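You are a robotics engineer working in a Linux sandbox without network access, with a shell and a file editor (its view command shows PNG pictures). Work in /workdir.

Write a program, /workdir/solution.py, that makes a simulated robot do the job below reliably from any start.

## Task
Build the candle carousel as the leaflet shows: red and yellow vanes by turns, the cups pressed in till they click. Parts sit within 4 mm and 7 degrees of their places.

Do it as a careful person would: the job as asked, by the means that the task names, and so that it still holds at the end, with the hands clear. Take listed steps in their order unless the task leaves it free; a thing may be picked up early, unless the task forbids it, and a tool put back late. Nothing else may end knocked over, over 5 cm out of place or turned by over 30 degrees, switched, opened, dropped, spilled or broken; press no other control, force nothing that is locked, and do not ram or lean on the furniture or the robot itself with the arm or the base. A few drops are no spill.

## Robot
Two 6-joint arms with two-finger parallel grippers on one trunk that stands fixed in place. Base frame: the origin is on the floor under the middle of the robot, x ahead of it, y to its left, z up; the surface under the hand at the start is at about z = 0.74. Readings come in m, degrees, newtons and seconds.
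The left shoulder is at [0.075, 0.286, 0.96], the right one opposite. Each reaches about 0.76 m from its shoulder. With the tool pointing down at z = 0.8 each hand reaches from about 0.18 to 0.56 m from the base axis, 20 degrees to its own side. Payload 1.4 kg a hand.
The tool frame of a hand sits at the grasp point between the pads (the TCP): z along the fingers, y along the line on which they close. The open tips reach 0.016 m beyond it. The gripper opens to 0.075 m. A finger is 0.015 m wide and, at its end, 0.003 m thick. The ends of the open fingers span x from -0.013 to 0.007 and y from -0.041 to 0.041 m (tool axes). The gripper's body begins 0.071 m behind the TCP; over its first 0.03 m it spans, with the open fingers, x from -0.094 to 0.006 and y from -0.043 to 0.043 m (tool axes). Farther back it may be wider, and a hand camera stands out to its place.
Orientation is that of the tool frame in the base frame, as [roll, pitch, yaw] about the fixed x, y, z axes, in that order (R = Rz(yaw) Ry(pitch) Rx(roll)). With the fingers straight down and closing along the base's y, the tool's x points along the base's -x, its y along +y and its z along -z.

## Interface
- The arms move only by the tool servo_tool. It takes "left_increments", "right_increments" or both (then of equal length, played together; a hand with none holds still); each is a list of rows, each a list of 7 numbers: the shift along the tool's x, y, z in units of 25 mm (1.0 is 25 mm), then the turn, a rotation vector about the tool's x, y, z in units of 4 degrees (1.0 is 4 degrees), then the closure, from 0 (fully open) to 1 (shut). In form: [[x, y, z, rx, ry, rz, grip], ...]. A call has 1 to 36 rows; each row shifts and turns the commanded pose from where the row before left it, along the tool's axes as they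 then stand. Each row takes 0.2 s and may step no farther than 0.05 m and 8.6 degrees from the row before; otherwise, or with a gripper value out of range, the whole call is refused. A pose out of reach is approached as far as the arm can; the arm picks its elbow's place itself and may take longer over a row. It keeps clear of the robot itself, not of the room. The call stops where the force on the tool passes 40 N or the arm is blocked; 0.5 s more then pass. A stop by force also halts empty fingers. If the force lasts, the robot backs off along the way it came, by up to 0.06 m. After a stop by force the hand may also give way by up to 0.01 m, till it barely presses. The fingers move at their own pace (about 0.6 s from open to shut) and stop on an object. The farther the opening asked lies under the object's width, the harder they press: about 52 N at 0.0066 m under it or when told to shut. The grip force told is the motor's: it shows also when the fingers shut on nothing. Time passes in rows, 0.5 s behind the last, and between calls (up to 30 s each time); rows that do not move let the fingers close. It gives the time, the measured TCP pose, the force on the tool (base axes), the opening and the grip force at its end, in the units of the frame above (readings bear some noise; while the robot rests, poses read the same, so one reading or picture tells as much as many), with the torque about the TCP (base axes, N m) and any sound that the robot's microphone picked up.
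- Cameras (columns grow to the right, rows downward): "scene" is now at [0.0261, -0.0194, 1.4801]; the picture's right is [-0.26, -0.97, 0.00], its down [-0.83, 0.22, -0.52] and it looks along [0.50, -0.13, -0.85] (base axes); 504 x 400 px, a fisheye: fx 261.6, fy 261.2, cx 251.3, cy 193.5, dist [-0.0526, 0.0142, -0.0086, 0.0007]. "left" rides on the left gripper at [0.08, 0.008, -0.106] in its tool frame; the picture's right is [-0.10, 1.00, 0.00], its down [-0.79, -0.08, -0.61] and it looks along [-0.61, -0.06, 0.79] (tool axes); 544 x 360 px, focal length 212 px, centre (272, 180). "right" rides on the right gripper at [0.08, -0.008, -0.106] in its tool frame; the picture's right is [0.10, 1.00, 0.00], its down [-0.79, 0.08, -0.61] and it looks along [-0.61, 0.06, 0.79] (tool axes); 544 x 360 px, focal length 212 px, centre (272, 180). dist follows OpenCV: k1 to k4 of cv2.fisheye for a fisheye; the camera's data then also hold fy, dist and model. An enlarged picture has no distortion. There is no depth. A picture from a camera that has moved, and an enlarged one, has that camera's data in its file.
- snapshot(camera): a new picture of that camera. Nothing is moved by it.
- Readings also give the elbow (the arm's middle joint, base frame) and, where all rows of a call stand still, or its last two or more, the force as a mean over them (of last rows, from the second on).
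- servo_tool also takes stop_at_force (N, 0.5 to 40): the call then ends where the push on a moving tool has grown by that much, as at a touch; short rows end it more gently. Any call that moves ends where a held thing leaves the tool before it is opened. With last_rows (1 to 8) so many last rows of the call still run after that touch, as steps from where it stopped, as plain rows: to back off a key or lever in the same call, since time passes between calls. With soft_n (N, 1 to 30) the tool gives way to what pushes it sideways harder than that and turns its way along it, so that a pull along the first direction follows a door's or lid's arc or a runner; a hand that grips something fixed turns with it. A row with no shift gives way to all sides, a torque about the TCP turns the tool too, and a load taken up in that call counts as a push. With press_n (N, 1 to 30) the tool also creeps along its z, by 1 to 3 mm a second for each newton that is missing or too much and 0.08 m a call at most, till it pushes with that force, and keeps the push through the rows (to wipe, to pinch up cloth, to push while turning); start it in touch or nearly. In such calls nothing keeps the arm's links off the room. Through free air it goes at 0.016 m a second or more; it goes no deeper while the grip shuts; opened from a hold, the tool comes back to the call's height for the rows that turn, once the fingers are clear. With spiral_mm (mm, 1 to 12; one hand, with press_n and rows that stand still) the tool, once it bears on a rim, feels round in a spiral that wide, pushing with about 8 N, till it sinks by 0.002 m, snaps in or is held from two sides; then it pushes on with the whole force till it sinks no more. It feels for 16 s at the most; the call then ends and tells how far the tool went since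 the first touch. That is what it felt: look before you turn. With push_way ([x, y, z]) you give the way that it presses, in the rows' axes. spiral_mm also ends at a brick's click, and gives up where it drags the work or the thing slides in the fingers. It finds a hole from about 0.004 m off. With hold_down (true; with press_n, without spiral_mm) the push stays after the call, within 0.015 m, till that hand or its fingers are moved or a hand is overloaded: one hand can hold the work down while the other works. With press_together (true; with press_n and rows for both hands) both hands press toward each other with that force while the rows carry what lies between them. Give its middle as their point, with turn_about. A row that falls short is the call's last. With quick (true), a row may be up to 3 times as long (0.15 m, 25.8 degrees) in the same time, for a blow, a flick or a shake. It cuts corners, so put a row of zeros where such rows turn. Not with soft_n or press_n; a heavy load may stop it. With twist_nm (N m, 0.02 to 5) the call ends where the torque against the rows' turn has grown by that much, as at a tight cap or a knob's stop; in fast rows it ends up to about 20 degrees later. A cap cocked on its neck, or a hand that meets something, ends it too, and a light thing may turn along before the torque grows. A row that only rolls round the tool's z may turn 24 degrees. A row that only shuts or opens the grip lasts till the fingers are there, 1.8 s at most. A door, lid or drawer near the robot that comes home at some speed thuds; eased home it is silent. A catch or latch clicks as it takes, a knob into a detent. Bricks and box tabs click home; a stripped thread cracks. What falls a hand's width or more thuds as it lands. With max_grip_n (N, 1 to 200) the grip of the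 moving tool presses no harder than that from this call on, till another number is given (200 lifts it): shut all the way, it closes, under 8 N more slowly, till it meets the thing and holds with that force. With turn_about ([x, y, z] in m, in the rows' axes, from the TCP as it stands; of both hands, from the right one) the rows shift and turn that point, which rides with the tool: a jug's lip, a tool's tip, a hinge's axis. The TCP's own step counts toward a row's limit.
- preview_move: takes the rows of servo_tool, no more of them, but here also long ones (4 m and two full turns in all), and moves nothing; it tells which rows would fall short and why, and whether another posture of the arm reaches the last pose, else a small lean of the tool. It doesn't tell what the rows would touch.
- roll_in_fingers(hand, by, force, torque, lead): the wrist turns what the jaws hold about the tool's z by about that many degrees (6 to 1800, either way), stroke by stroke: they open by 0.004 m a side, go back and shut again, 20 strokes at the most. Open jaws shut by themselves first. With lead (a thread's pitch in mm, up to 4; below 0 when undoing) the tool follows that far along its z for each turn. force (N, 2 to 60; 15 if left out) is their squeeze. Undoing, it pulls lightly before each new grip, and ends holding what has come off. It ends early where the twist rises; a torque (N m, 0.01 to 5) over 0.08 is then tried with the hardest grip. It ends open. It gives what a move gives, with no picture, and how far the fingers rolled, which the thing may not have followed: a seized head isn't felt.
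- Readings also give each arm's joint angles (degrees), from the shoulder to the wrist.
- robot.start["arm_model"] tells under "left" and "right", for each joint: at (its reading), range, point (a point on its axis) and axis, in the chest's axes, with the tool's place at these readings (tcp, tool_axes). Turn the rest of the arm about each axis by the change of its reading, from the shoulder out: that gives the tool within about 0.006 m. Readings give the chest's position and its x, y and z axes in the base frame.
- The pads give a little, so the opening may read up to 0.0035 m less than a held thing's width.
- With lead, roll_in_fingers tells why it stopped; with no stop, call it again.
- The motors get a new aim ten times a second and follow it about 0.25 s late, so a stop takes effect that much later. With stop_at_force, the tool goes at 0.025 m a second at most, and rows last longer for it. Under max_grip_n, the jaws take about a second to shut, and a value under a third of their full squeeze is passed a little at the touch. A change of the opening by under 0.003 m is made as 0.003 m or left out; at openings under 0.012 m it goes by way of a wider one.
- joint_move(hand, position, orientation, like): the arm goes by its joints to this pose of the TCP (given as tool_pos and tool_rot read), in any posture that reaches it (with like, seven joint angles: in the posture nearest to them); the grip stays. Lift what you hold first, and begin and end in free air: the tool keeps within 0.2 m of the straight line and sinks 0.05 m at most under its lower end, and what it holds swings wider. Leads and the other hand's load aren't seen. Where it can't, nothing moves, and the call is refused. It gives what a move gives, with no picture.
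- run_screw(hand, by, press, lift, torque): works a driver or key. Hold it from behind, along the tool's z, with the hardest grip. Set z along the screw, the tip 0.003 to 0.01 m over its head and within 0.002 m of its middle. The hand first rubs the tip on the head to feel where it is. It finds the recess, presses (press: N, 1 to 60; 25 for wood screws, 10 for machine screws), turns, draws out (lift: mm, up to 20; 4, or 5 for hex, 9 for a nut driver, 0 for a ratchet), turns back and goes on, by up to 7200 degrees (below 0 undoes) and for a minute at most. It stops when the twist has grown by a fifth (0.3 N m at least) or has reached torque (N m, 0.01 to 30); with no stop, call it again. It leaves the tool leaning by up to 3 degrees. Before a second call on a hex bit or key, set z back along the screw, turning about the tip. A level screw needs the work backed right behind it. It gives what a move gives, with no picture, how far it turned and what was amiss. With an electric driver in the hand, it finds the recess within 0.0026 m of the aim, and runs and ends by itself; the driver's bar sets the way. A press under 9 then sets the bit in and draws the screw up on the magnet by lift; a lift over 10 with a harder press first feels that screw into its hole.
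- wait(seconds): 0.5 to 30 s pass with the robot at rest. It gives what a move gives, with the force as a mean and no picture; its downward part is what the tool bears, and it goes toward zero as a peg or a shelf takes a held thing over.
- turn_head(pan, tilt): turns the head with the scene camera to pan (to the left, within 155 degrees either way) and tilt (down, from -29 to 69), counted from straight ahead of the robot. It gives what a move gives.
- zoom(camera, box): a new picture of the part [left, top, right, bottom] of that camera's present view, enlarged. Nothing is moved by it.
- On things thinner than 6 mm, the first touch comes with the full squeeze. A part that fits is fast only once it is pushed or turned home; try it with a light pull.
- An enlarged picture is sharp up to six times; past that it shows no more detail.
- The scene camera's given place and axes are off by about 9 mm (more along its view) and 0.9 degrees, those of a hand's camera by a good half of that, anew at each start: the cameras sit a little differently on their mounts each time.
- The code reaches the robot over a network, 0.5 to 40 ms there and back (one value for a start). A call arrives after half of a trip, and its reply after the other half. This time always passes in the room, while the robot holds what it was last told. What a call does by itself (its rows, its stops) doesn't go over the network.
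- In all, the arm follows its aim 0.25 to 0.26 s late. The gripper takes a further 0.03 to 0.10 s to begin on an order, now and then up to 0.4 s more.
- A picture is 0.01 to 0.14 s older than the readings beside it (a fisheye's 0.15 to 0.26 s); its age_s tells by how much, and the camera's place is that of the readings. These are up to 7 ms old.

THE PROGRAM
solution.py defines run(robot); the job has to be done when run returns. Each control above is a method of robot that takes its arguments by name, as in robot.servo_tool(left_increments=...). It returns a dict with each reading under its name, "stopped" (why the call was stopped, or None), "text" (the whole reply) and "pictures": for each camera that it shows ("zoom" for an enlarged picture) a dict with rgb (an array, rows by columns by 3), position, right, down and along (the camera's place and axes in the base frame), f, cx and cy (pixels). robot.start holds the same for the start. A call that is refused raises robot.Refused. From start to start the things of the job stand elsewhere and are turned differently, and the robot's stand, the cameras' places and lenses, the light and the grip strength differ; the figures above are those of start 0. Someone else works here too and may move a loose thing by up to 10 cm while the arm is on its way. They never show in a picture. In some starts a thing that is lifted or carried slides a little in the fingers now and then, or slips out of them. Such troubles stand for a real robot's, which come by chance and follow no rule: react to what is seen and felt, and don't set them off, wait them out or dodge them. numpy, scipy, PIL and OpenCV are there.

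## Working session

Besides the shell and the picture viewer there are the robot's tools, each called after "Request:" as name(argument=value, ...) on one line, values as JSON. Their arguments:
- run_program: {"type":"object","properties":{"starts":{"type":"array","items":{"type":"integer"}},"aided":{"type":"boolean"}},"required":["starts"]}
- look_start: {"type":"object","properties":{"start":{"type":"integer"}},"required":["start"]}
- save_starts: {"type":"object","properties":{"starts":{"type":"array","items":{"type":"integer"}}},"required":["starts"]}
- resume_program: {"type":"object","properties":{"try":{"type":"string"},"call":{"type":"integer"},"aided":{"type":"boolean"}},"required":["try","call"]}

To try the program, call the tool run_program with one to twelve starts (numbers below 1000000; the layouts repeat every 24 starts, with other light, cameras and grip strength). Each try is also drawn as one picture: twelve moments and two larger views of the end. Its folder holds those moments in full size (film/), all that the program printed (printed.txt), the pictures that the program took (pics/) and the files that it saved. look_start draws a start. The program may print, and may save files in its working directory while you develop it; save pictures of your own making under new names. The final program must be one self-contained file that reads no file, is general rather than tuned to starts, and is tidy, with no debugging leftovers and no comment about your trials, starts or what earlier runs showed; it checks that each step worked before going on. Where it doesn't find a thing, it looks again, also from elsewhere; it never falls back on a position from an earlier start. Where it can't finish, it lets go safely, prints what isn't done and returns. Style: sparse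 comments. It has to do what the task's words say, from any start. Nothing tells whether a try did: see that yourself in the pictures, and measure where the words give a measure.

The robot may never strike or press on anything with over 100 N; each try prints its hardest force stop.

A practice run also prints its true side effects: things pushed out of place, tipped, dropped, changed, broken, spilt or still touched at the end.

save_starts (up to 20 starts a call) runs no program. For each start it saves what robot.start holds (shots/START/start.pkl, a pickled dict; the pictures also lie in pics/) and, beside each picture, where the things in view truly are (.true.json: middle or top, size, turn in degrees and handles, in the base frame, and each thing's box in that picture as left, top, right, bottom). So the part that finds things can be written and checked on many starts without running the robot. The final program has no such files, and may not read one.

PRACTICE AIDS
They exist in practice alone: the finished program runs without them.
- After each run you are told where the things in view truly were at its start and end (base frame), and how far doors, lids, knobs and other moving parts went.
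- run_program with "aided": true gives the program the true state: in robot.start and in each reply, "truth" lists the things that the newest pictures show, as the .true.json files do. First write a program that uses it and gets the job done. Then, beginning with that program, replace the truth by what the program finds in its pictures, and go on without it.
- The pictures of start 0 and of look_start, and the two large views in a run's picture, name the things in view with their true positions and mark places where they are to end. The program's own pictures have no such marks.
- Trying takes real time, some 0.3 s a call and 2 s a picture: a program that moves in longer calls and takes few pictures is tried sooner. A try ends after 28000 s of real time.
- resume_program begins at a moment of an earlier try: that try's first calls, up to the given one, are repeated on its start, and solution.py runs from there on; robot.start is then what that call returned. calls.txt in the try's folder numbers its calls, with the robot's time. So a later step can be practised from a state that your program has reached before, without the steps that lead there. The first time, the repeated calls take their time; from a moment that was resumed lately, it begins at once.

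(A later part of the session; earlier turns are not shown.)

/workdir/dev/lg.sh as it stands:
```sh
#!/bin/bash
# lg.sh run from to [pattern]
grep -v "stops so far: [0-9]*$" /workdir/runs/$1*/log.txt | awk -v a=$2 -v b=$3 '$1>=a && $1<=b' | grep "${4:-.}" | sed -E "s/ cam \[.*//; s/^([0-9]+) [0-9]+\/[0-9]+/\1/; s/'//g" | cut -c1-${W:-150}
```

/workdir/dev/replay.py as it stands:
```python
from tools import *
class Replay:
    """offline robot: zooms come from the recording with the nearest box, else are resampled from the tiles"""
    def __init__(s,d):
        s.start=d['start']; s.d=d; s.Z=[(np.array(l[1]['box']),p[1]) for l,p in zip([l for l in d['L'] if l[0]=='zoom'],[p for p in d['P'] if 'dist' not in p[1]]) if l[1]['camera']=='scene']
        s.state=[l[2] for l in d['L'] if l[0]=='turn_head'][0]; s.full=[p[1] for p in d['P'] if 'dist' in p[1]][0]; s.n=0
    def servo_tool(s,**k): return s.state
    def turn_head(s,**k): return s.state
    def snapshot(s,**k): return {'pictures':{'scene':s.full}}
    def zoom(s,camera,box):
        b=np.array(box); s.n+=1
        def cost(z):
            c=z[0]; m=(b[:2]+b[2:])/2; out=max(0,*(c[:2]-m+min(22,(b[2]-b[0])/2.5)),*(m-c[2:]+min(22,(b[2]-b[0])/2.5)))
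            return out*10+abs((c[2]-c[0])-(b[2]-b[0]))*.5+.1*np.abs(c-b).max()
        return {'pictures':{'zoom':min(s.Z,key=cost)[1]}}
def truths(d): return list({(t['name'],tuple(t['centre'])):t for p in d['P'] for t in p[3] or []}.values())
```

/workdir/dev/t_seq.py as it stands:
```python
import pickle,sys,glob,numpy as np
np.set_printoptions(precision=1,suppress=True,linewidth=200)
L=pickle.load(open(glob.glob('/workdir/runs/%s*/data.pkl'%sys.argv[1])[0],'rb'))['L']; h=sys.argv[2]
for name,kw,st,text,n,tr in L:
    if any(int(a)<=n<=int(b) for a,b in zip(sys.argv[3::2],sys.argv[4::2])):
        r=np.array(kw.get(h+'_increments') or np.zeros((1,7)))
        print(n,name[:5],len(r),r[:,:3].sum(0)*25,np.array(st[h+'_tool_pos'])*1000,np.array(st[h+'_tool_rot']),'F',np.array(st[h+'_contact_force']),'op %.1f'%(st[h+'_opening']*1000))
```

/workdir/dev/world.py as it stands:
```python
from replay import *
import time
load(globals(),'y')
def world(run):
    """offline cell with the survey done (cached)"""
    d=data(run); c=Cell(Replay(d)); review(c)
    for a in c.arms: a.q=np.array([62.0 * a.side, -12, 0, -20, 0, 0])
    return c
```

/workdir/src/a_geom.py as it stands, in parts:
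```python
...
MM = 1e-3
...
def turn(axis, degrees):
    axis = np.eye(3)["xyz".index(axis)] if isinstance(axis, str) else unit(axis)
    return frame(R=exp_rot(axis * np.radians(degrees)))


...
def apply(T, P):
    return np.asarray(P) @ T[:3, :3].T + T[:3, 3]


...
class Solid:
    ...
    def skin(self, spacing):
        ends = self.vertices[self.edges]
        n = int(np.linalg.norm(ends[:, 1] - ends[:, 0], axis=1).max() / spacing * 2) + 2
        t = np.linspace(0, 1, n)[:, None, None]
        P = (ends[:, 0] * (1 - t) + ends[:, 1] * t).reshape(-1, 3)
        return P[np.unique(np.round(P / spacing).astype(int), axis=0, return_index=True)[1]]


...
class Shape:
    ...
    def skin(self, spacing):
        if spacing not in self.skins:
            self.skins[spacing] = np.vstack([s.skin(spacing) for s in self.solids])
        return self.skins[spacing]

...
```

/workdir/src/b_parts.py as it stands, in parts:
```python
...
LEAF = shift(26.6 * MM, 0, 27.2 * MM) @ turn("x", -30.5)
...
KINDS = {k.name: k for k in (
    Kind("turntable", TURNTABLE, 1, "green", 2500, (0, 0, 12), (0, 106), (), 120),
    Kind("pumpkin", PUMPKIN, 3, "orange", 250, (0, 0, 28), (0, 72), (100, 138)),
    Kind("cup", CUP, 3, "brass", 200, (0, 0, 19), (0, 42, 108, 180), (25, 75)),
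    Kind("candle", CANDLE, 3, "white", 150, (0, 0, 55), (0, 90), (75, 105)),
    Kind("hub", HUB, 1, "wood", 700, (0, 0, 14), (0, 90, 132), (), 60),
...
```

Request:
run_program(starts=[8,11,7,3], aided=true)

```text
start 8: the program ran to its end; ended at 194 s after 133 calls; force stops 0; side effects: none; picture: runs/024_start8/film.png
truly, at the start (base frame, m): carousel base middle [0.487, -0.004, 0.789], turned -88.0 degrees; carousel turntable middle [0.38, -0.453, 0.836], turned -12.0 degrees; peg pumpkin middle [0.505, -0.225, 0.775], turned -90.0 degrees; slim candle middle [0.514, 0.337, 0.787], turned -84.0 degrees; peg pumpkin middle [0.404, -0.2, 0.765], turned -163.0 degrees; slim candle middle [0.522, 0.263, 0.787], turned -84.0 degrees; peg pumpkin middle [0.539, -0.452, 0.765], turned 108.0 degrees; slim candle middle [0.529, 0.188, 0.787], turned -84.0 degrees; fan hub middle [0.308, -0.237, 0.764], turned -118.0 degrees; red leaf vane middle [0.529, 0.479, 0.747], turned 27.0 degrees; yellow leaf vane middle [0.635, 0.199, 0.767], turned 6.0 degrees; red leaf vane middle [0.627, 0.274, 0.767], turned 6.0 degrees; yellow leaf vane middle [0.701, -0.135, 0.747], turned 104.0 degrees; red leaf vane middle [0.724, -0.247, 0.747], turned 33.0 degrees; yellow leaf vane middle [0.756, -0.388, 0.748], turned -137.0 degrees; candle cup middle [0.471, 0.383, 0.756], turned 62.0 degrees
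truly, at the end (base frame, m): carousel base middle [0.428, 0.006, 0.789], turned -88.0 degrees; carousel turntable middle [0.38, -0.453, 0.836], turned -12.0 degrees; peg pumpkin middle [0.505, -0.225, 0.775], turned -90.0 degrees; slim candle middle [0.514, 0.337, 0.787], turned -84.0 degrees; peg pumpkin middle [0.404, -0.2, 0.765], turned -163.0 degrees; slim candle middle [0.522, 0.263, 0.787], turned -84.0 degrees; peg pumpkin middle [0.539, -0.452, 0.765], turned 108.0 degrees; slim candle middle [0.529, 0.188, 0.787], turned -84.0 degrees; fan hub middle [0.308, -0.237, 0.764], turned -118.0 degrees; red leaf vane middle [0.529, 0.479, 0.747], turned 27.0 degrees; yellow leaf vane middle [0.635, 0.199, 0.767], turned 6.0 degrees; red leaf vane middle [0.627, 0.274, 0.767], turned 6.0 degrees; yellow leaf vane middle [0.699, -0.138, 0.747], turned 108.0 degrees; red leaf vane middle [0.685, -0.256, 0.747], turned 31.0 degrees; yellow leaf vane middle [0.756, -0.388, 0.748], turned -137.0 degrees; candle cup middle [0.471, 0.383, 0.756], turned 62.0 degrees

start 11: the program ran to its end; ended at 127 s after 89 calls; force stops 0; side effects: none; picture: runs/024_start11/film.png
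truly, at the start (base frame, m): carousel base middle [0.514, 0.038, 0.789], turned -64.0 degrees; carousel turntable middle [0.353, -0.458, 0.836], turned 83.0 degrees; peg pumpkin middle [0.311, -0.256, 0.765], turned -135.0 degrees; slim candle middle [0.421, 0.417, 0.787], turned -88.0 degrees; peg pumpkin middle [0.496, -0.413, 0.765], turned 177.0 degrees; slim candle middle [0.424, 0.342, 0.787], turned -88.0 degrees; peg pumpkin middle [0.376, -0.271, 0.765], turned 46.0 degrees; slim candle middle [0.426, 0.267, 0.787], turned -88.0 degrees; fan hub middle [0.377, -0.18, 0.764], turned -67.0 degrees; red leaf vane middle [0.528, 0.42, 0.767], turned 2.0 degrees; yellow leaf vane middle [0.532, 0.27, 0.767], turned 2.0 degrees; red leaf vane middle [0.53, 0.345, 0.767], turned 2.0 degrees; yellow leaf vane middle [0.569, -0.175, 0.766], turned 0.0 degrees; red leaf vane middle [0.569, -0.25, 0.766], turned 0.0 degrees; yellow leaf vane middle [0.69, -0.34, 0.747], turned 121.0 degrees; candle cup middle [0.324, 0.446, 0.756], turned -128.0 degrees
truly, at the end (base frame, m): carousel base middle [0.514, 0.038, 0.789], turned -64.0 degrees; carousel turntable middle [0.353, -0.458, 0.836], turned 83.0 degrees; peg pumpkin middle [0.311, -0.256, 0.765], turned -135.0 degrees; slim candle middle [0.421, 0.417, 0.787], turned -88.0 degrees; peg pumpkin middle [0.496, -0.413, 0.765], turned 177.0 degrees; slim candle middle [0.424, 0.342, 0.787], turned -88.0 degrees; peg pumpkin middle [0.376, -0.271, 0.765], turned 46.0 degrees; slim candle middle [0.426, 0.267, 0.787], turned -88.0 degrees; fan hub middle [0.377, -0.18, 0.764], turned -67.0 degrees; red leaf vane middle [0.528, 0.42, 0.767], turned 2.0 degrees; yellow leaf vane middle [0.532, 0.27, 0.767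], turned 2.0 degrees; red leaf vane middle [0.53, 0.345, 0.767], turned 2.0 degrees; yellow leaf vane middle [0.569, -0.175, 0.766], turned 0.0 degrees; red leaf vane middle [0.569, -0.25, 0.766], turned 0.0 degrees; yellow leaf vane middle [0.687, -0.345, 0.747], turned 122.0 degrees; candle cup middle [0.324, 0.446, 0.756], turned -128.0 degrees

start 7: the program ran to its end; ended at 126 s after 84 calls; force stops 0; side effects: none; picture: runs/024_start7/film.png
truly, at the start (base frame, m): carousel base middle [0.514, 0.033, 0.789], turned -88.0 degrees; carousel turntable middle [0.388, -0.433, 0.836], turned 157.0 degrees; peg pumpkin middle [0.548, -0.431, 0.765], turned -2.0 degrees; slim candle middle [0.526, 0.403, 0.787], turned -116.0 degrees; peg pumpkin middle [0.687, -0.141, 0.765], turned 109.0 degrees; slim candle middle [0.494, 0.335, 0.787], turned -116.0 degrees; peg pumpkin middle [0.366, -0.246, 0.755], turned 176.0 degrees; slim candle middle [0.461, 0.268, 0.787], turned -116.0 degrees; fan hub middle [0.297, -0.195, 0.764], turned -149.0 degrees; red leaf vane middle [0.622, 0.356, 0.767], turned -26.0 degrees; yellow leaf vane middle [0.556, 0.221, 0.767], turned -26.0 degrees; red leaf vane middle [0.589, 0.288, 0.767], turned -26.0 degrees; yellow leaf vane middle [0.558, -0.136, 0.766], turned 1.0 degrees; red leaf vane middle [0.559, -0.211, 0.766], turned 1.0 degrees; yellow leaf vane middle [0.711, -0.259, 0.747], turned 69.0 degrees; candle cup middle [0.363, 0.521, 0.757], turned -174.0 degrees
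truly, at the end (base frame, m): carousel base middle [0.514, 0.033, 0.789], turned -88.0 degrees; carousel turntable middle [0.388, -0.433, 0.836], turned 157.0 degrees; peg pumpkin middle [0.548, -0.431, 0.765], turned -2.0 degrees; slim candle middle [0.526, 0.403, 0.787], turned -116.0 degrees; peg pumpkin middle [0.687, -0.141, 0.765], turned 109.0 degrees; slim candle middle [0.494, 0.335, 0.787], turned -116.0 degrees; peg pumpkin middle [0.366, -0.246, 0.755], turned 176.0 degrees; slim candle middle [0.461, 0.268, 0.787], turned -116.0 degrees; fan hub middle [0.297, -0.195, 0.764], turned -149.0 degrees; red leaf vane middle [0.622, 0.356, 0.767], turned -26.0 degrees; yellow leaf vane middle [0.556, 0.221, 0.767], turned -26.0 degrees; red leaf vane middle [0.589, 0.288, 0.767], turned -26.0 degrees; yellow leaf vane middle [0.558, -0.136, 0.766], turned 1.0 degrees; red leaf vane middle [0.559, -0.211, 0.766], turned 1.0 degrees; yellow leaf vane middle [0.662, -0.262, 0.748], turned 47.0 degrees; candle cup middle [0.363, 0.521, 0.757], turned -174.0 degrees

start 3: the program ran to its end; ended at 140 s after 105 calls; force stops 0; side effects: none; picture: runs/024_start3/film.png
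truly, at the start (base frame, m): carousel base middle [0.482, 0.086, 0.789], turned -59.0 degrees; carousel turntable middle [0.374, -0.323, 0.836], turned 85.0 degrees; peg pumpkin middle [0.718, -0.291, 0.765], turned 107.0 degrees; slim candle middle [0.452, 0.455, 0.787], turned -90.0 degrees; peg pumpkin middle [0.506, -0.361, 0.765], turned 105.0 degrees; slim candle middle [0.452, 0.38, 0.787], turned -90.0 degrees; peg pumpkin middle [0.397, -0.183, 0.765], turned -175.0 degrees; slim candle middle [0.452, 0.305, 0.787], turned -90.0 degrees; fan hub middle [0.319, -0.137, 0.764], turned 47.0 degrees; red leaf vane middle [0.505, 0.574, 0.747], turned 161.0 degrees; yellow leaf vane middle [0.558, 0.305, 0.767], turned 0.0 degrees; red leaf vane middle [0.558, 0.38, 0.767], turned 0.0 degrees; yellow leaf vane middle [0.619, -0.125, 0.766], turned 0.0 degrees; red leaf vane middle [0.619, -0.2, 0.766], turned 0.0 degrees; yellow leaf vane middle [0.638, -0.381, 0.747], turned 12.0 degrees; candle cup middle [0.328, 0.498, 0.757], turned -178.0 degrees
truly, at the end (base frame, m): carousel base middle [0.482, 0.086, 0.789], turned -59.0 degrees; carousel turntable middle [0.374, -0.323, 0.836], turned 85.0 degrees; peg pumpkin middle [0.718, -0.291, 0.765], turned 107.0 degrees; slim candle middle [0.452, 0.455, 0.787], turned -90.0 degrees; peg pumpkin middle [0.506, -0.361, 0.765], turned 105.0 degrees; slim candle middle [0.452, 0.38, 0.787], turned -90.0 degrees; peg pumpkin middle [0.397, -0.183, 0.765], turned -175.0 degrees; slim candle middle [0.452, 0.305, 0.787], turned -90.0 degrees; fan hub middle [0.319, -0.137, 0.764], turned 47.0 degrees; red leaf vane middle [0.507, 0.545, 0.747], turned 151.0 degrees; yellow leaf vane middle [0.558, 0.305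, 0.767], turned 0.0 degrees; red leaf vane middle [0.558, 0.38, 0.767], turned 0.0 degrees; yellow leaf vane middle [0.619, -0.125, 0.766], turned 0.0 degrees; red leaf vane middle [0.619, -0.2, 0.766], turned 0.0 degrees; yellow leaf vane middle [0.634, -0.375, 0.747], turned 14.0 degrees; candle cup middle [0.328, 0.498, 0.757], turned -178.0 degrees
```

```bash
cd /workdir; for s in 8 11 7 3; do W=260 dev/lg.sh 024_start$s 0 999 'DRAG\|drag\|TROUBLE\|AFTER\|closer\|TEXT' | sed 's/array//g'; echo; done; for s in 8 7 11; do tail -n 2 /tmp/f$s.txt | cut -c1-200; done
```

```text
97 DRAG yellow vane [0.75 -0.40 0.75] -138.65 None ([0.756, -0.388, 0.748], 53, -137.0, [0.712, 0.784])
97 DRAG red vane [0.72 -0.26 0.75] 31.59 (right, np.float64(0.49670919474204933), ([-0.0, -0.1,  0.0]), 45.00000000011461) ([0.724, -0.247, 0.747], 42, 33.0, [0.706, 0.787])
99 closer red vane 0.71 [0.9 -4.3 2.3 -1.3 -0.8 0.5]
104 drag from [-1.4 0.0 -1.6 -0.1 0.2 0.1] [1.2 -0.8 2.7] [-0.04 -0.07 0.00]
105 drag to [1.4 -12.2 12.8 -1.5 -1.3 -1.3] [1.9 1.5 0.5]
113 AFTER [0.68 -0.33 0.75] ([0.685, -0.256, 0.747], 42, 31.0, [0.706, 0.787]) [(([0.5, 0.5, 0.7]), 25.6247728365653), (([ 0.7, -0.3,  0.7]), 30.011620347058223)]
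113 DRAG yellow vane [0.70 -0.15 0.75] 103.13 (right, np.float64(0.29068735488186215), ([-0.0,  0.0,  0.0]), 55.00000000008025) ([0.701, -0.135, 0.747], 42, 104.0, [0.706, 0.787])
115 closer yellow vane 0.72 [-0.0 -4.3 2.3 -0.2 -1.6 0.4]
120 drag from [-1.7 -2.3 -1.6 -0.2 -0.7 -0.7] [-0.2 0.3 2.1] [-0.05 0.02 0.00]
121 drag to [2.0 3.0 13.2 0.4 -2.1 -0.5] [3.5 0.8 -0.4]
129 TROUBLE the yellow vane doesnt slide
133 AFTER [0.66 -0.13 0.75] ([0.699, -0.138, 0.747], 42, 108.0, [0.706, 0.787]) [(([ 0.8, -0.4,  0.7]), -138.64560277783605), (([ 0.7, -0.2,  0.7]), 107.03691098793283)]

69 DRAG yellow vane [0.69 -0.34 0.75] 120.70 (right, np.float64(0.27217216549609907), ([-0.1, -0.1,  0.0]), 55.00000000008025) ([0.69, -0.34, 0.747], 42, 121.0, [0.706, 0.787])
71 closer yellow vane 0.59 [-5.4 -4.8 3.7 -2.1 1.6 -2.7]
76 drag from [1.0 -2.0 -0.0 -0.3 0.1 -0.3] [-1.5 0.7 2.4] [-0.06 -0.10 0.00]
77 drag to [6.5 -14.6 13.0 -2.2 -1.6 -1.9] [4.3 -0.5 -0.5]
85 TROUBLE the yellow vane doesnt slide
89 AFTER [0.63 -0.45 0.75] ([0.687, -0.345, 0.747], 42, 122.0, [0.706, 0.787]) [(([ 0.7, -0.3,  0.7]), 122.20590140808876)]

68 DRAG yellow vane [0.71 -0.25 0.75] 70.04 (right, np.float64(0.2797958742618393), ([-0.1, -0.1,  0.0]), 55.00000000008025) ([0.711, -0.259, 0.747], 42, 69.0, [0.706, 0.787])
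70 closer yellow vane 0.50 [3.5 -3.0 0.7 -0.4 -2.4 0.9]
75 drag from [-1.8 1.5 -0.6 0.2 1.1 0.1] [0.5 -0.7 2.9] [-0.09 -0.08 0.00]
76 drag to [4.5 -4.4 12.8 -0.7 -0.9 -0.4] [2.4 0.9 0.6]
84 AFTER [0.62 -0.33 0.75] ([0.662, -0.262, 0.748], 53, 47.0, [0.712, 0.784]) [(([ 0.7, -0.3,  0.7]), 47.19777252661395)]

67 DRAG yellow vane [0.64 -0.38 0.75] 12.16 (right, np.float64(0.18954535858275623), ([-0.0, -0.0,  0.0]), 45.00000000011461) ([0.638, -0.381, 0.747], 42, 12.0, [0.706, 0.787])
69 closer yellow vane 0.74 [-0.5 -2.7 2.1 -0.8 -0.4 -0.0]
74 drag from [-1.6 1.7 0.2 0.3 0.6 0.5] [-0.4 -0.1 3.4] [-0.03 -0.04 0.00]
75 drag to [-2.7 -9.4 8.9 -0.7 0.4 -0.9] [3.1 1.1 0.5]
83 TROUBLE the yellow vane doesnt slide
87 AFTER [0.61 -0.43 0.75] ([0.634, -0.375, 0.747], 42, 14.0, [0.706, 0.787]) [(([ 0.6, -0.4,  0.7]), 14.16693760670401)]
87 DRAG red vane [0.50 0.57 0.75] 161.02 (left, np.float64(0.19475902636190434), ([ 0.1, -0.0,  0.0]), 45.00000000011461) ([0.505, 0.574, 0.747], 42, 161.0, [0.706, 0.787])
89 closer red vane 0.74 [0.0 3.7 5.6 2.2 -0.7 -0.0]
96 drag from [1.9 0.1 -1.2 -0.5 -0.1 -0.0] [0.4 -0.8 3.3] [0.11 -0.04 0.00]
97 drag to [26.0 -6.7 12.4 -0.0 -5.1 -2.3] [-6.9 -0.4 6.0]
105 AFTER [0.61 0.53 0.75] ([0.507, 0.545, 0.747], 42, 151.0, [0.706, 0.787]) [(([0.5, 0.5, 0.7]), 151.48509290014428)]

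                      ~~~~~~~~~~~~~~~~~~~~~~~~~~~~~~~~~~~~~~~~~~~~~~~~^^^^^^^^^^
KeyError: 'left'tail: cannot open '/tmp/f11.txt' for reading: No such file or directory
```

```bash
cd /workdir/dev; python3 t_seq.py 024_start8 right 102 106 118 122; python3 t_seq.py 024_start11 right 74 78; cat /tmp/f8.txt | tail -12 | cut -c1-160; python3 - <<'E'
from world import *
k=KINDS['red vane']
for r,p in k.rests:
    T=turn('y',p)@turn('x',r); P=apply(T,k.shape.skin(0.002)); z0=P[:,2].min()
    print(r,p,'top',(P[:,2].max()-z0)*1000)
    for x in (5,14,26,36,45,56,65,80): print(x,[(round((apply(T@LEAF,np.array([x,y,0])*MM)[2]-z0)*1000,1)) for y in (-18,0,18)],end='; ')
    print('\n stem',[(pt,round((apply(T,np.array(pt)*MM)[2]-z0)*1000,1)) for pt in ((0,0,0),(0,0,14),(0,0,30),(18,0,14),(18,0,30),(35,0,27))])
E
```

```text
102 servo 5 [-3.7 -1.5 14.1] [ 714.9 -261.7  779.8] [-179.2   43.  -174. ] F [-4.1 -0.9  0.7] op 0.0
103 servo 4 [2.9 1.9 3.6] [ 715.3 -260.8  775.9] [-179.2   43.3 -174. ] F [-1.6 -0.4 -0.1] op 0.0
104 servo 5 [39.   1.5 14.8] [ 715.3 -260.3  765.6] [-179.1   42.5 -173.9] F [ 1.2 -0.8  2.7] op 0.0
105 servo 13 [ 25.1 -65.  -34.4] [ 673.  -318.7  750.8] [ 178.4   41.2 -174.4] F [1.9 1.5 0.5] op 0.0
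106 servo 5 [-32.1  11.3 -10.5] [ 672.6 -316.8  758.6] [ 178.    40.7 -174.5] F [ 1.5  0.4 -1. ] op 0.0
118 servo 5 [-9.1 -1.  15.8] [ 703.6 -149.2  777.9] [-177.2   51.7 -177.3] F [-2.2 -0.3  0.3] op 0.0
119 servo 3 [7.7 1.8 3.9] [ 702.7 -148.5  771.1] [-177.2   51.6 -177.2] F [-1.2 -0.3  0.8] op 0.0
120 servo 5 [34.5 -1.4  9.6] [ 704.6 -146.5  763.7] [-177.7   51.6 -177.2] F [-0.2  0.3  2.1] op 0.0
121 servo 10 [ 22.   20.3 -41.5] [ 652.8 -133.5  749.2] [-176.7   50.1 -176.4] F [ 3.5  0.8 -0.4] op 0.0
122 servo 5 [-27.8  -4.5  -7. ] [ 652.2 -136.1  755.4] [-176.4   49.5 -176.4] F [ 1.1  0.1 -0.7] op 0.0
74 servo 4 [-3.8 -1.  13.7] [ 692.9 -350.8  780.2] [ 174.3   53.  -161.5] F [-1.2  0.1  0.5] op 0.0
75 servo 3 [ 8.2 -0.4  3.5] [ 692.7 -351.   775.8] [ 174.3   53.  -161.5] F [0.6 0.  0.1] op 0.0
76 servo 5 [36.4  4.7 10.5] [ 691.5 -347.9  763.6] [ 173.7   53.2 -161.7] F [-1.5  0.7  2.4] op 0.0
77 servo 18 [ 45.4 -68.  -84.6] [ 625.2 -441.5  750.3] [ 169.5   52.  -163.7] F [ 4.3 -0.5 -0.5] op 0.0
78 servo 5 [-29.2   6.6  -4.4] [ 624.3 -439.8  759.8] [ 169.    51.8 -163.9] F [ 1.1  0.1 -1.1] op 0.0
    r,c=offline(run); t0=time.time(); build(c); print(run,{k:len(c.named(k,'set')) for k in KINDS},r.calls,'calls',r.state['time_s'],'s; cpu',time.time()-t0)
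                                      ~~~~~^^^
  File "/workdir/src/l_job.py", line 109, in build
    advance(cell, kinds[0])
    ~~~~~~~^^^^^^^^^^^^^^^^
  File "/workdir/src/l_job.py", line 15, in advance
    look_around(cell, kind)
    ~~~~~~~~~~~^^^^^^^^^^^^
  File "/workdir/src/i_look.py", line 203, in look_around
    picture = Picture(cell.robot.snapshot(camera=arm.hand)["pictures"][arm.hand], arm.gains)
                      ~~~~~~~~~~~~~~~~~~~~~~~~~~~~~~~~~~~~~~~~~~~~~~~~^^^^^^^^^^
KeyError: 'left'
41 10.5 top 27.79405790969811
5 [np.float64(13.4), np.float64(16.7), np.float64(19.9)]; 14 [np.float64(11.8), np.float64(15.0), np.float64(18.3)]; 26 [np.float64(9.6), np.float64(12.8), np.float64(16.1)]; 36 [np.float64(7.8), np.float64(11.0), np.float64(14.2)]; 45 [np.float64(6.2), np.float64(9.4), np.float64(12.6)]; 56 [np.float64(4.1), np.float64(7.4), np.float64(10.6)]; 65 [np.float64(2.5), np.float64(5.7), np.float64(9.0)]; 80 [np.float64(-0.2), np.float64(3.0), np.float64(6.2)]; 
 stem [((0, 0, 0), np.float64(2.2)), ((0, 0, 14), np.float64(12.6)), ((0, 0, 30), np.float64(24.5)), ((18, 0, 14), np.float64(9.3)), ((18, 0, 30), np.float64(21.2)), ((35, 0, 27), np.float64(15.9))]
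53 6 top 23.320589419593258
5 [np.float64(8.4), np.float64(15.3), np.float64(22.1)]; 14 [np.float64(7.5), np.float64(14.3), np.float64(21.2)]; 26 [np.float64(6.2), np.float64(13.1), np.float64(19.9)]; 36 [np.float64(5.2), np.float64(12.0), np.float64(18.9)]; 45 [np.float64(4.2), np.float64(11.1), np.float64(17.9)]; 56 [np.float64(3.1), np.float64(9.9), np.float64(16.8)]; 65 [np.float64(2.2), np.float64(9.0), np.float64(15.9)]; 80 [np.float64(0.6), np.float64(7.4), np.float64(14.3)]; 
 stem [((0, 0, 0), np.float64(2.3)), ((0, 0, 14), np.float64(10.7)), ((0, 0, 30), np.float64(20.3)), ((18, 0, 14), np.float64(8.8)), ((18, 0, 30), np.float64(18.4)), ((35, 0, 27), np.float64(14.8))]
```

View /workdir/runs/024_start11/film.png

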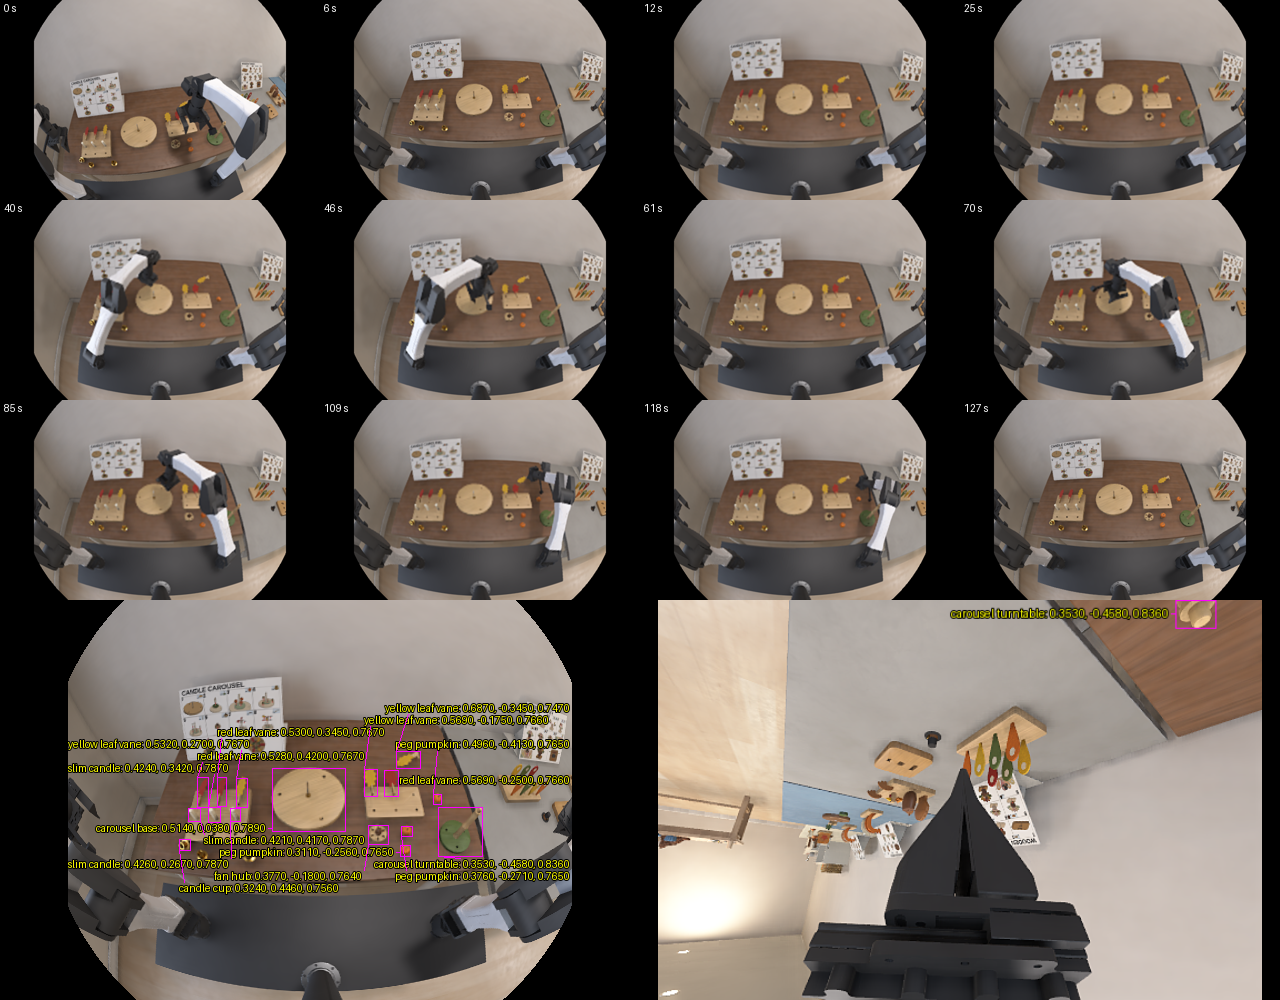

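```bash
cd /workdir/dev; cat t_map.py; grep -v "ROUTE.*held" /tmp/f8.txt | grep -v '^ *File\|^    ' | cut -c1-130 | tail -12; tail -n 5 /tmp/f7.txt /tmp/f11.txt | cut -c1-150
```

```text
from world import *
import world as W
W.note=lambda *a,**k:None
c=world('013_start3'); c.things=[]; a=c.arms[1]; k=KINDS[sys.argv[1]]; g=grips_of(k); print(len(g.holds),(g.widths>.01).sum())
for roll,pitch in eval(sys.argv[2]):
  print('roll',roll,'   ',' '.join('%5d'%y for y in range(0,360,20)))
  for x in eval(sys.argv[3]):
    o=[]
    for yaw in range(0,360,20):
        spot=np.array([x,-.286,.75]); t=Thing(k.name,k.shape,lay(c,k.shape,frame(spot)@turn('z',yaw)@turn('y',pitch)@turn('x',roll)@frame(-k.shape.centre),spot+UP)); c.things=[t]
        s=min(takes(a,t,g),key=lambda s:s.cost,default=None)
        o.append('    -' if not s else '%3.1f%s%s'%(s.cost,{5:'s',2:'l',17:'e'}.get(round(s.width*1000+.01),' '),'*' if np.abs(s.tool@s.hold-t.pose).max()>.01 else ' '))
    print('   x %.2f '%x,' '.join(o))
  ROUTE candle 0.66 loose left 0.25 [-1.4 -0.5 63.3]  left 0.41 0 lean 52.27 50.00
  ROUTE hub 2.38 loose right 1.62 [-0.8 -4.4 18.8]  right 0.76 0 lean 29.83 30.00
  ROUTE red vane 2.26 loose left 1.03 [6.9 -0.0 32.4]  left 1.23 0 lean 47.16 40.00
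  ROUTE red vane 2.91 loose left 1.19 [2.5 0.0 36.5] meet right 0.54 0 lean 28.66 70.96
  ROUTE red vane 3.96 loose right 1.83 [-5.5 0.0 29.5] meet left 0.83 100 lean 42.53 63.93
  CRANK 100 80 right 0.92 red vane [0.39 0.01 0.97] 24.42
  ROUTE red vane 3.33 loose right 1.83 [-5.5 0.0 29.5] meet left 0.35 0 lean 42.53 63.93
  ROUTE yellow vane 2.66 loose right 1.44 [15.1 0.0 35.4]  right 1.21 0 lean 66.15 40.00
  ROUTE yellow vane 2.78 loose left 1.55 [6.9 0.0 32.4]  left 1.22 0 lean 38.67 40.00
  DRAG [0.70 -0.15 0.75] right 0.37 [-0.08 0.00 0.00] 2.36
Traceback (most recent call last):
KeyError: 'left'
==> /tmp/f7.txt <==
  TROUBLE no clear way for the right arm
no clear way for the right arm
  TROUBLE no clear way for the right arm
  LAY yellow vane [0.30 0.20 0.77] 42.09
013_start7 {'turntable': 1, 'pumpkin': 3, 'cup': 3, 'candle': 3, 'hub': 1, 'red vane': 3, 'yellow vane': 1} 483 calls 937.2000000000002 s; cpu 174.182

==> /tmp/f11.txt <==
```

```bash
cd /workdir; ls; ls dev; wc -l src/*.py; cat dev/build.py; tail -30 /tmp/f11.txt
```

```text
dev
pics
runs
shots
solution.py
src
start0
a_.py
basic.py
build.py
calib.py
campose.pkl
close.py
e1.py
e2.py
ed.py
fake.py
fit_base.py
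fit_boards.py
fit_close.py
fit_finger.py
fit_finger2.py
fit_k.py
fit_kin.py
fit_lathes.py
fit_vane.py
fit_vane0.py
fit_vane2.py
hdr.py
kin.py
lg.sh
mont.py
picrobot.py
plot.py
rec.py
replay.py
show.py
skip.txt
src_023
stats.py
t_bad.py
t_block.py
t_fake.py
t_far.py
t_find.py
t_fs.py
t_hub.py
t_lag.py
t_lag2.py
t_lag3.py
t_list.py
t_look.py
t_map.py
t_plan.py
t_rest.py
t_route.py
t_seq.py
t_take.py
t_takes.py
t_why.py
tools.py
vane_par.pkl
view_balls.py
view_hand.py
world.py
x_cal.py
x_close.py
x_drag.py
x_main.py
x_one.py
x_prev.py
x_step.py
x_survey.py
   304 src/a_geom.py
   128 src/b_parts.py
   217 src/c_fit.py
   131 src/d_arm.py
   162 src/e_world.py
   282 src/f_motion.py
   118 src/g_cell.py
   390 src/h_find.py
   236 src/i_look.py
   389 src/j_grips.py
   268 src/k_moves.py
   140 src/l_job.py
  2765 total
import sys,glob
s=''.join(open(f).read() for f in sorted(glob.glob('/workdir/src/*.py')))
for f in sys.argv[1:]: s+='\n\n'+open(f).read()
open('/workdir/solution.py','w').write(s); compile(s,'solution.py','exec'); print(s.count('\n'),'lines')
```

```bash
cd /workdir; cat src/l_job.py
```

```text
# ---------------------------------------------------------------- the job

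PATIENCE, AWKWARD = 20, 2.2


class Impasse(Trouble):
    """A trouble that trying again is unlikely to mend."""


def advance(cell, kind):
    """Does the next thing toward fitting a part of that kind."""
    if not cell.named(kind.name, "held") + cell.named(kind.name, "loose"):
        look_around(cell, kind)
    things = cell.named(kind.name, "held") or cell.named(kind.name, "loose")
    if not things:
        raise Impasse(f"no {kind.name} is to be seen")
    route = best_route(cell, things, free_sockets(cell, kind))
    if kind.family == "vane" and (not route.start or route.start.cost > AWKWARD):
        for thing in things:
            stance = thing.state == "loose" and not thing.holder and best_drag(cell, thing)
            if stance:
                note("DRAG", thing.middle(), stance.arm.hand, stance.cost, stance.target, route.start and route.start.cost)  #D
                with attempt(stance):
                    return drag(cell, stance, thing)
    if not route.start:
        raise Impasse(f"there is no way to bring the {kind.name} to its place")
    start, end = route.start, route.end or route.stop  #D
    note("ROUTE", kind.name, route.cost, things[0].state, start.arm.hand, start.cost, inv(start.hold)[:3, 3] / MM, "meet" if route.meeting else "stop" if route.stop else "", end.arm.hand, end.cost, end.crank, "lean", angle(start.tool[:3, 2], -UP), angle(end.tool[:3, 2], -UP))  #D
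    if route.end and route.end.crank:
        crank(cell, route.end.crank)
    elif things[0].state == "loose":
        with attempt(route.start):
            take(cell, route.start)
    elif route.meeting:
        with attempt(*route.meeting):
            hand_over(cell, *route.meeting)
    elif route.stop:
        with attempt(route.stop):
            lay_down(cell, route.stop)
    else:
        with attempt(route.end):
            fit(cell, route.end)
        review(cell)


def recover(cell):
    """Backs the hands off, finds out what they still hold, and looks at the table afresh."""
    for arm in sorted(cell.arms, key=lambda arm: arm.load is not None):
        with contextlib.suppress(Trouble):
            if arm.load and arm.opening < arm.width - 0.007:
                cell.forget(arm.load)
                arm.load = None
            if not arm.load and arm.asked < arm.opening - 0.001:
                arm.set_opening(arm.opening + SPARES[1])
            arm.retreat()
        if arm.load:
            try:
                look_at_load(cell, arm)
            except Trouble:
                cell.forget(arm.load)
                arm.load = None
                arm.set_opening(arm.opening + SPARES[1])
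    review(cell)


def undone(cell):
    kinds = KINDS.values()
    kinds = [kind for kind in kinds if kind.family not in SKIP]  #D
    return [kind for kind in kinds if len(cell.named(kind.name, "set")) < kind.count]


def empty_hands(cell):
    """Lays down whatever is still held."""
    for arm in cell.arms:
        for _ in range(2):
            with contextlib.suppress(Trouble):
                arm.retreat()
                if arm.load:
                    lay_down(cell, best_route(cell, [arm.load], []).stop or low_stop(cell, arm))


def persist(step, cell):
    for chances_left in (2, 1, 0):
        try:
            return step(cell)
        except Trouble as trouble:
            note("TROUBLE again", trouble)  #D
            if not chances_left:
                raise


def build(cell):
    """Fits the parts in the leaflet's order; a kind that makes no headway for long is left out."""
    effort = collections.Counter()
    while True:
        tasks = {kind: (kind, len(cell.named(kind.name, "set"))) for kind in KINDS.values()}
        kinds = [t.kind for t in cell.named("", "held")] or [k for k in undone(cell) if effort[tasks[k]] < PATIENCE]
        if not kinds or effort[tasks[kinds[0]]] > PATIENCE:
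            return
        task = tasks[kinds[0]]
        effort[task] += 1
        try:
            checkpoint(cell)  #D
            if effort[task] > PATIENCE:
                empty_hands(cell)
            else:
                advance(cell, kinds[0])
        except Trouble as trouble:
            print(trouble)
            note("TROUBLE", trouble)  #D
            if isinstance(trouble, Impasse):
                effort[task] = min(effort[task] + 4, PATIENCE)
            persist(recover, cell)


def finish(cell):
    empty_hands(cell)
    for arm in cell.arms:
        with contextlib.suppress(Trouble):
            cell.park(arm)


def get_ready(cell):
    review(cell)
    for arm in cell.arms:
        calibrate(cell, arm)


def run(robot):
    cell = Cell(robot)
    try:
        persist(get_ready, cell)
        build(cell)
    except Trouble as trouble:
        print(trouble)
    finish(cell)
    missing = [f"{kind.count - len(cell.named(kind.name, 'set'))} x {kind.name}" for kind in undone(cell)]
    print("Not fitted: " + ", ".join(missing) if missing else "The carousel is built.")
```

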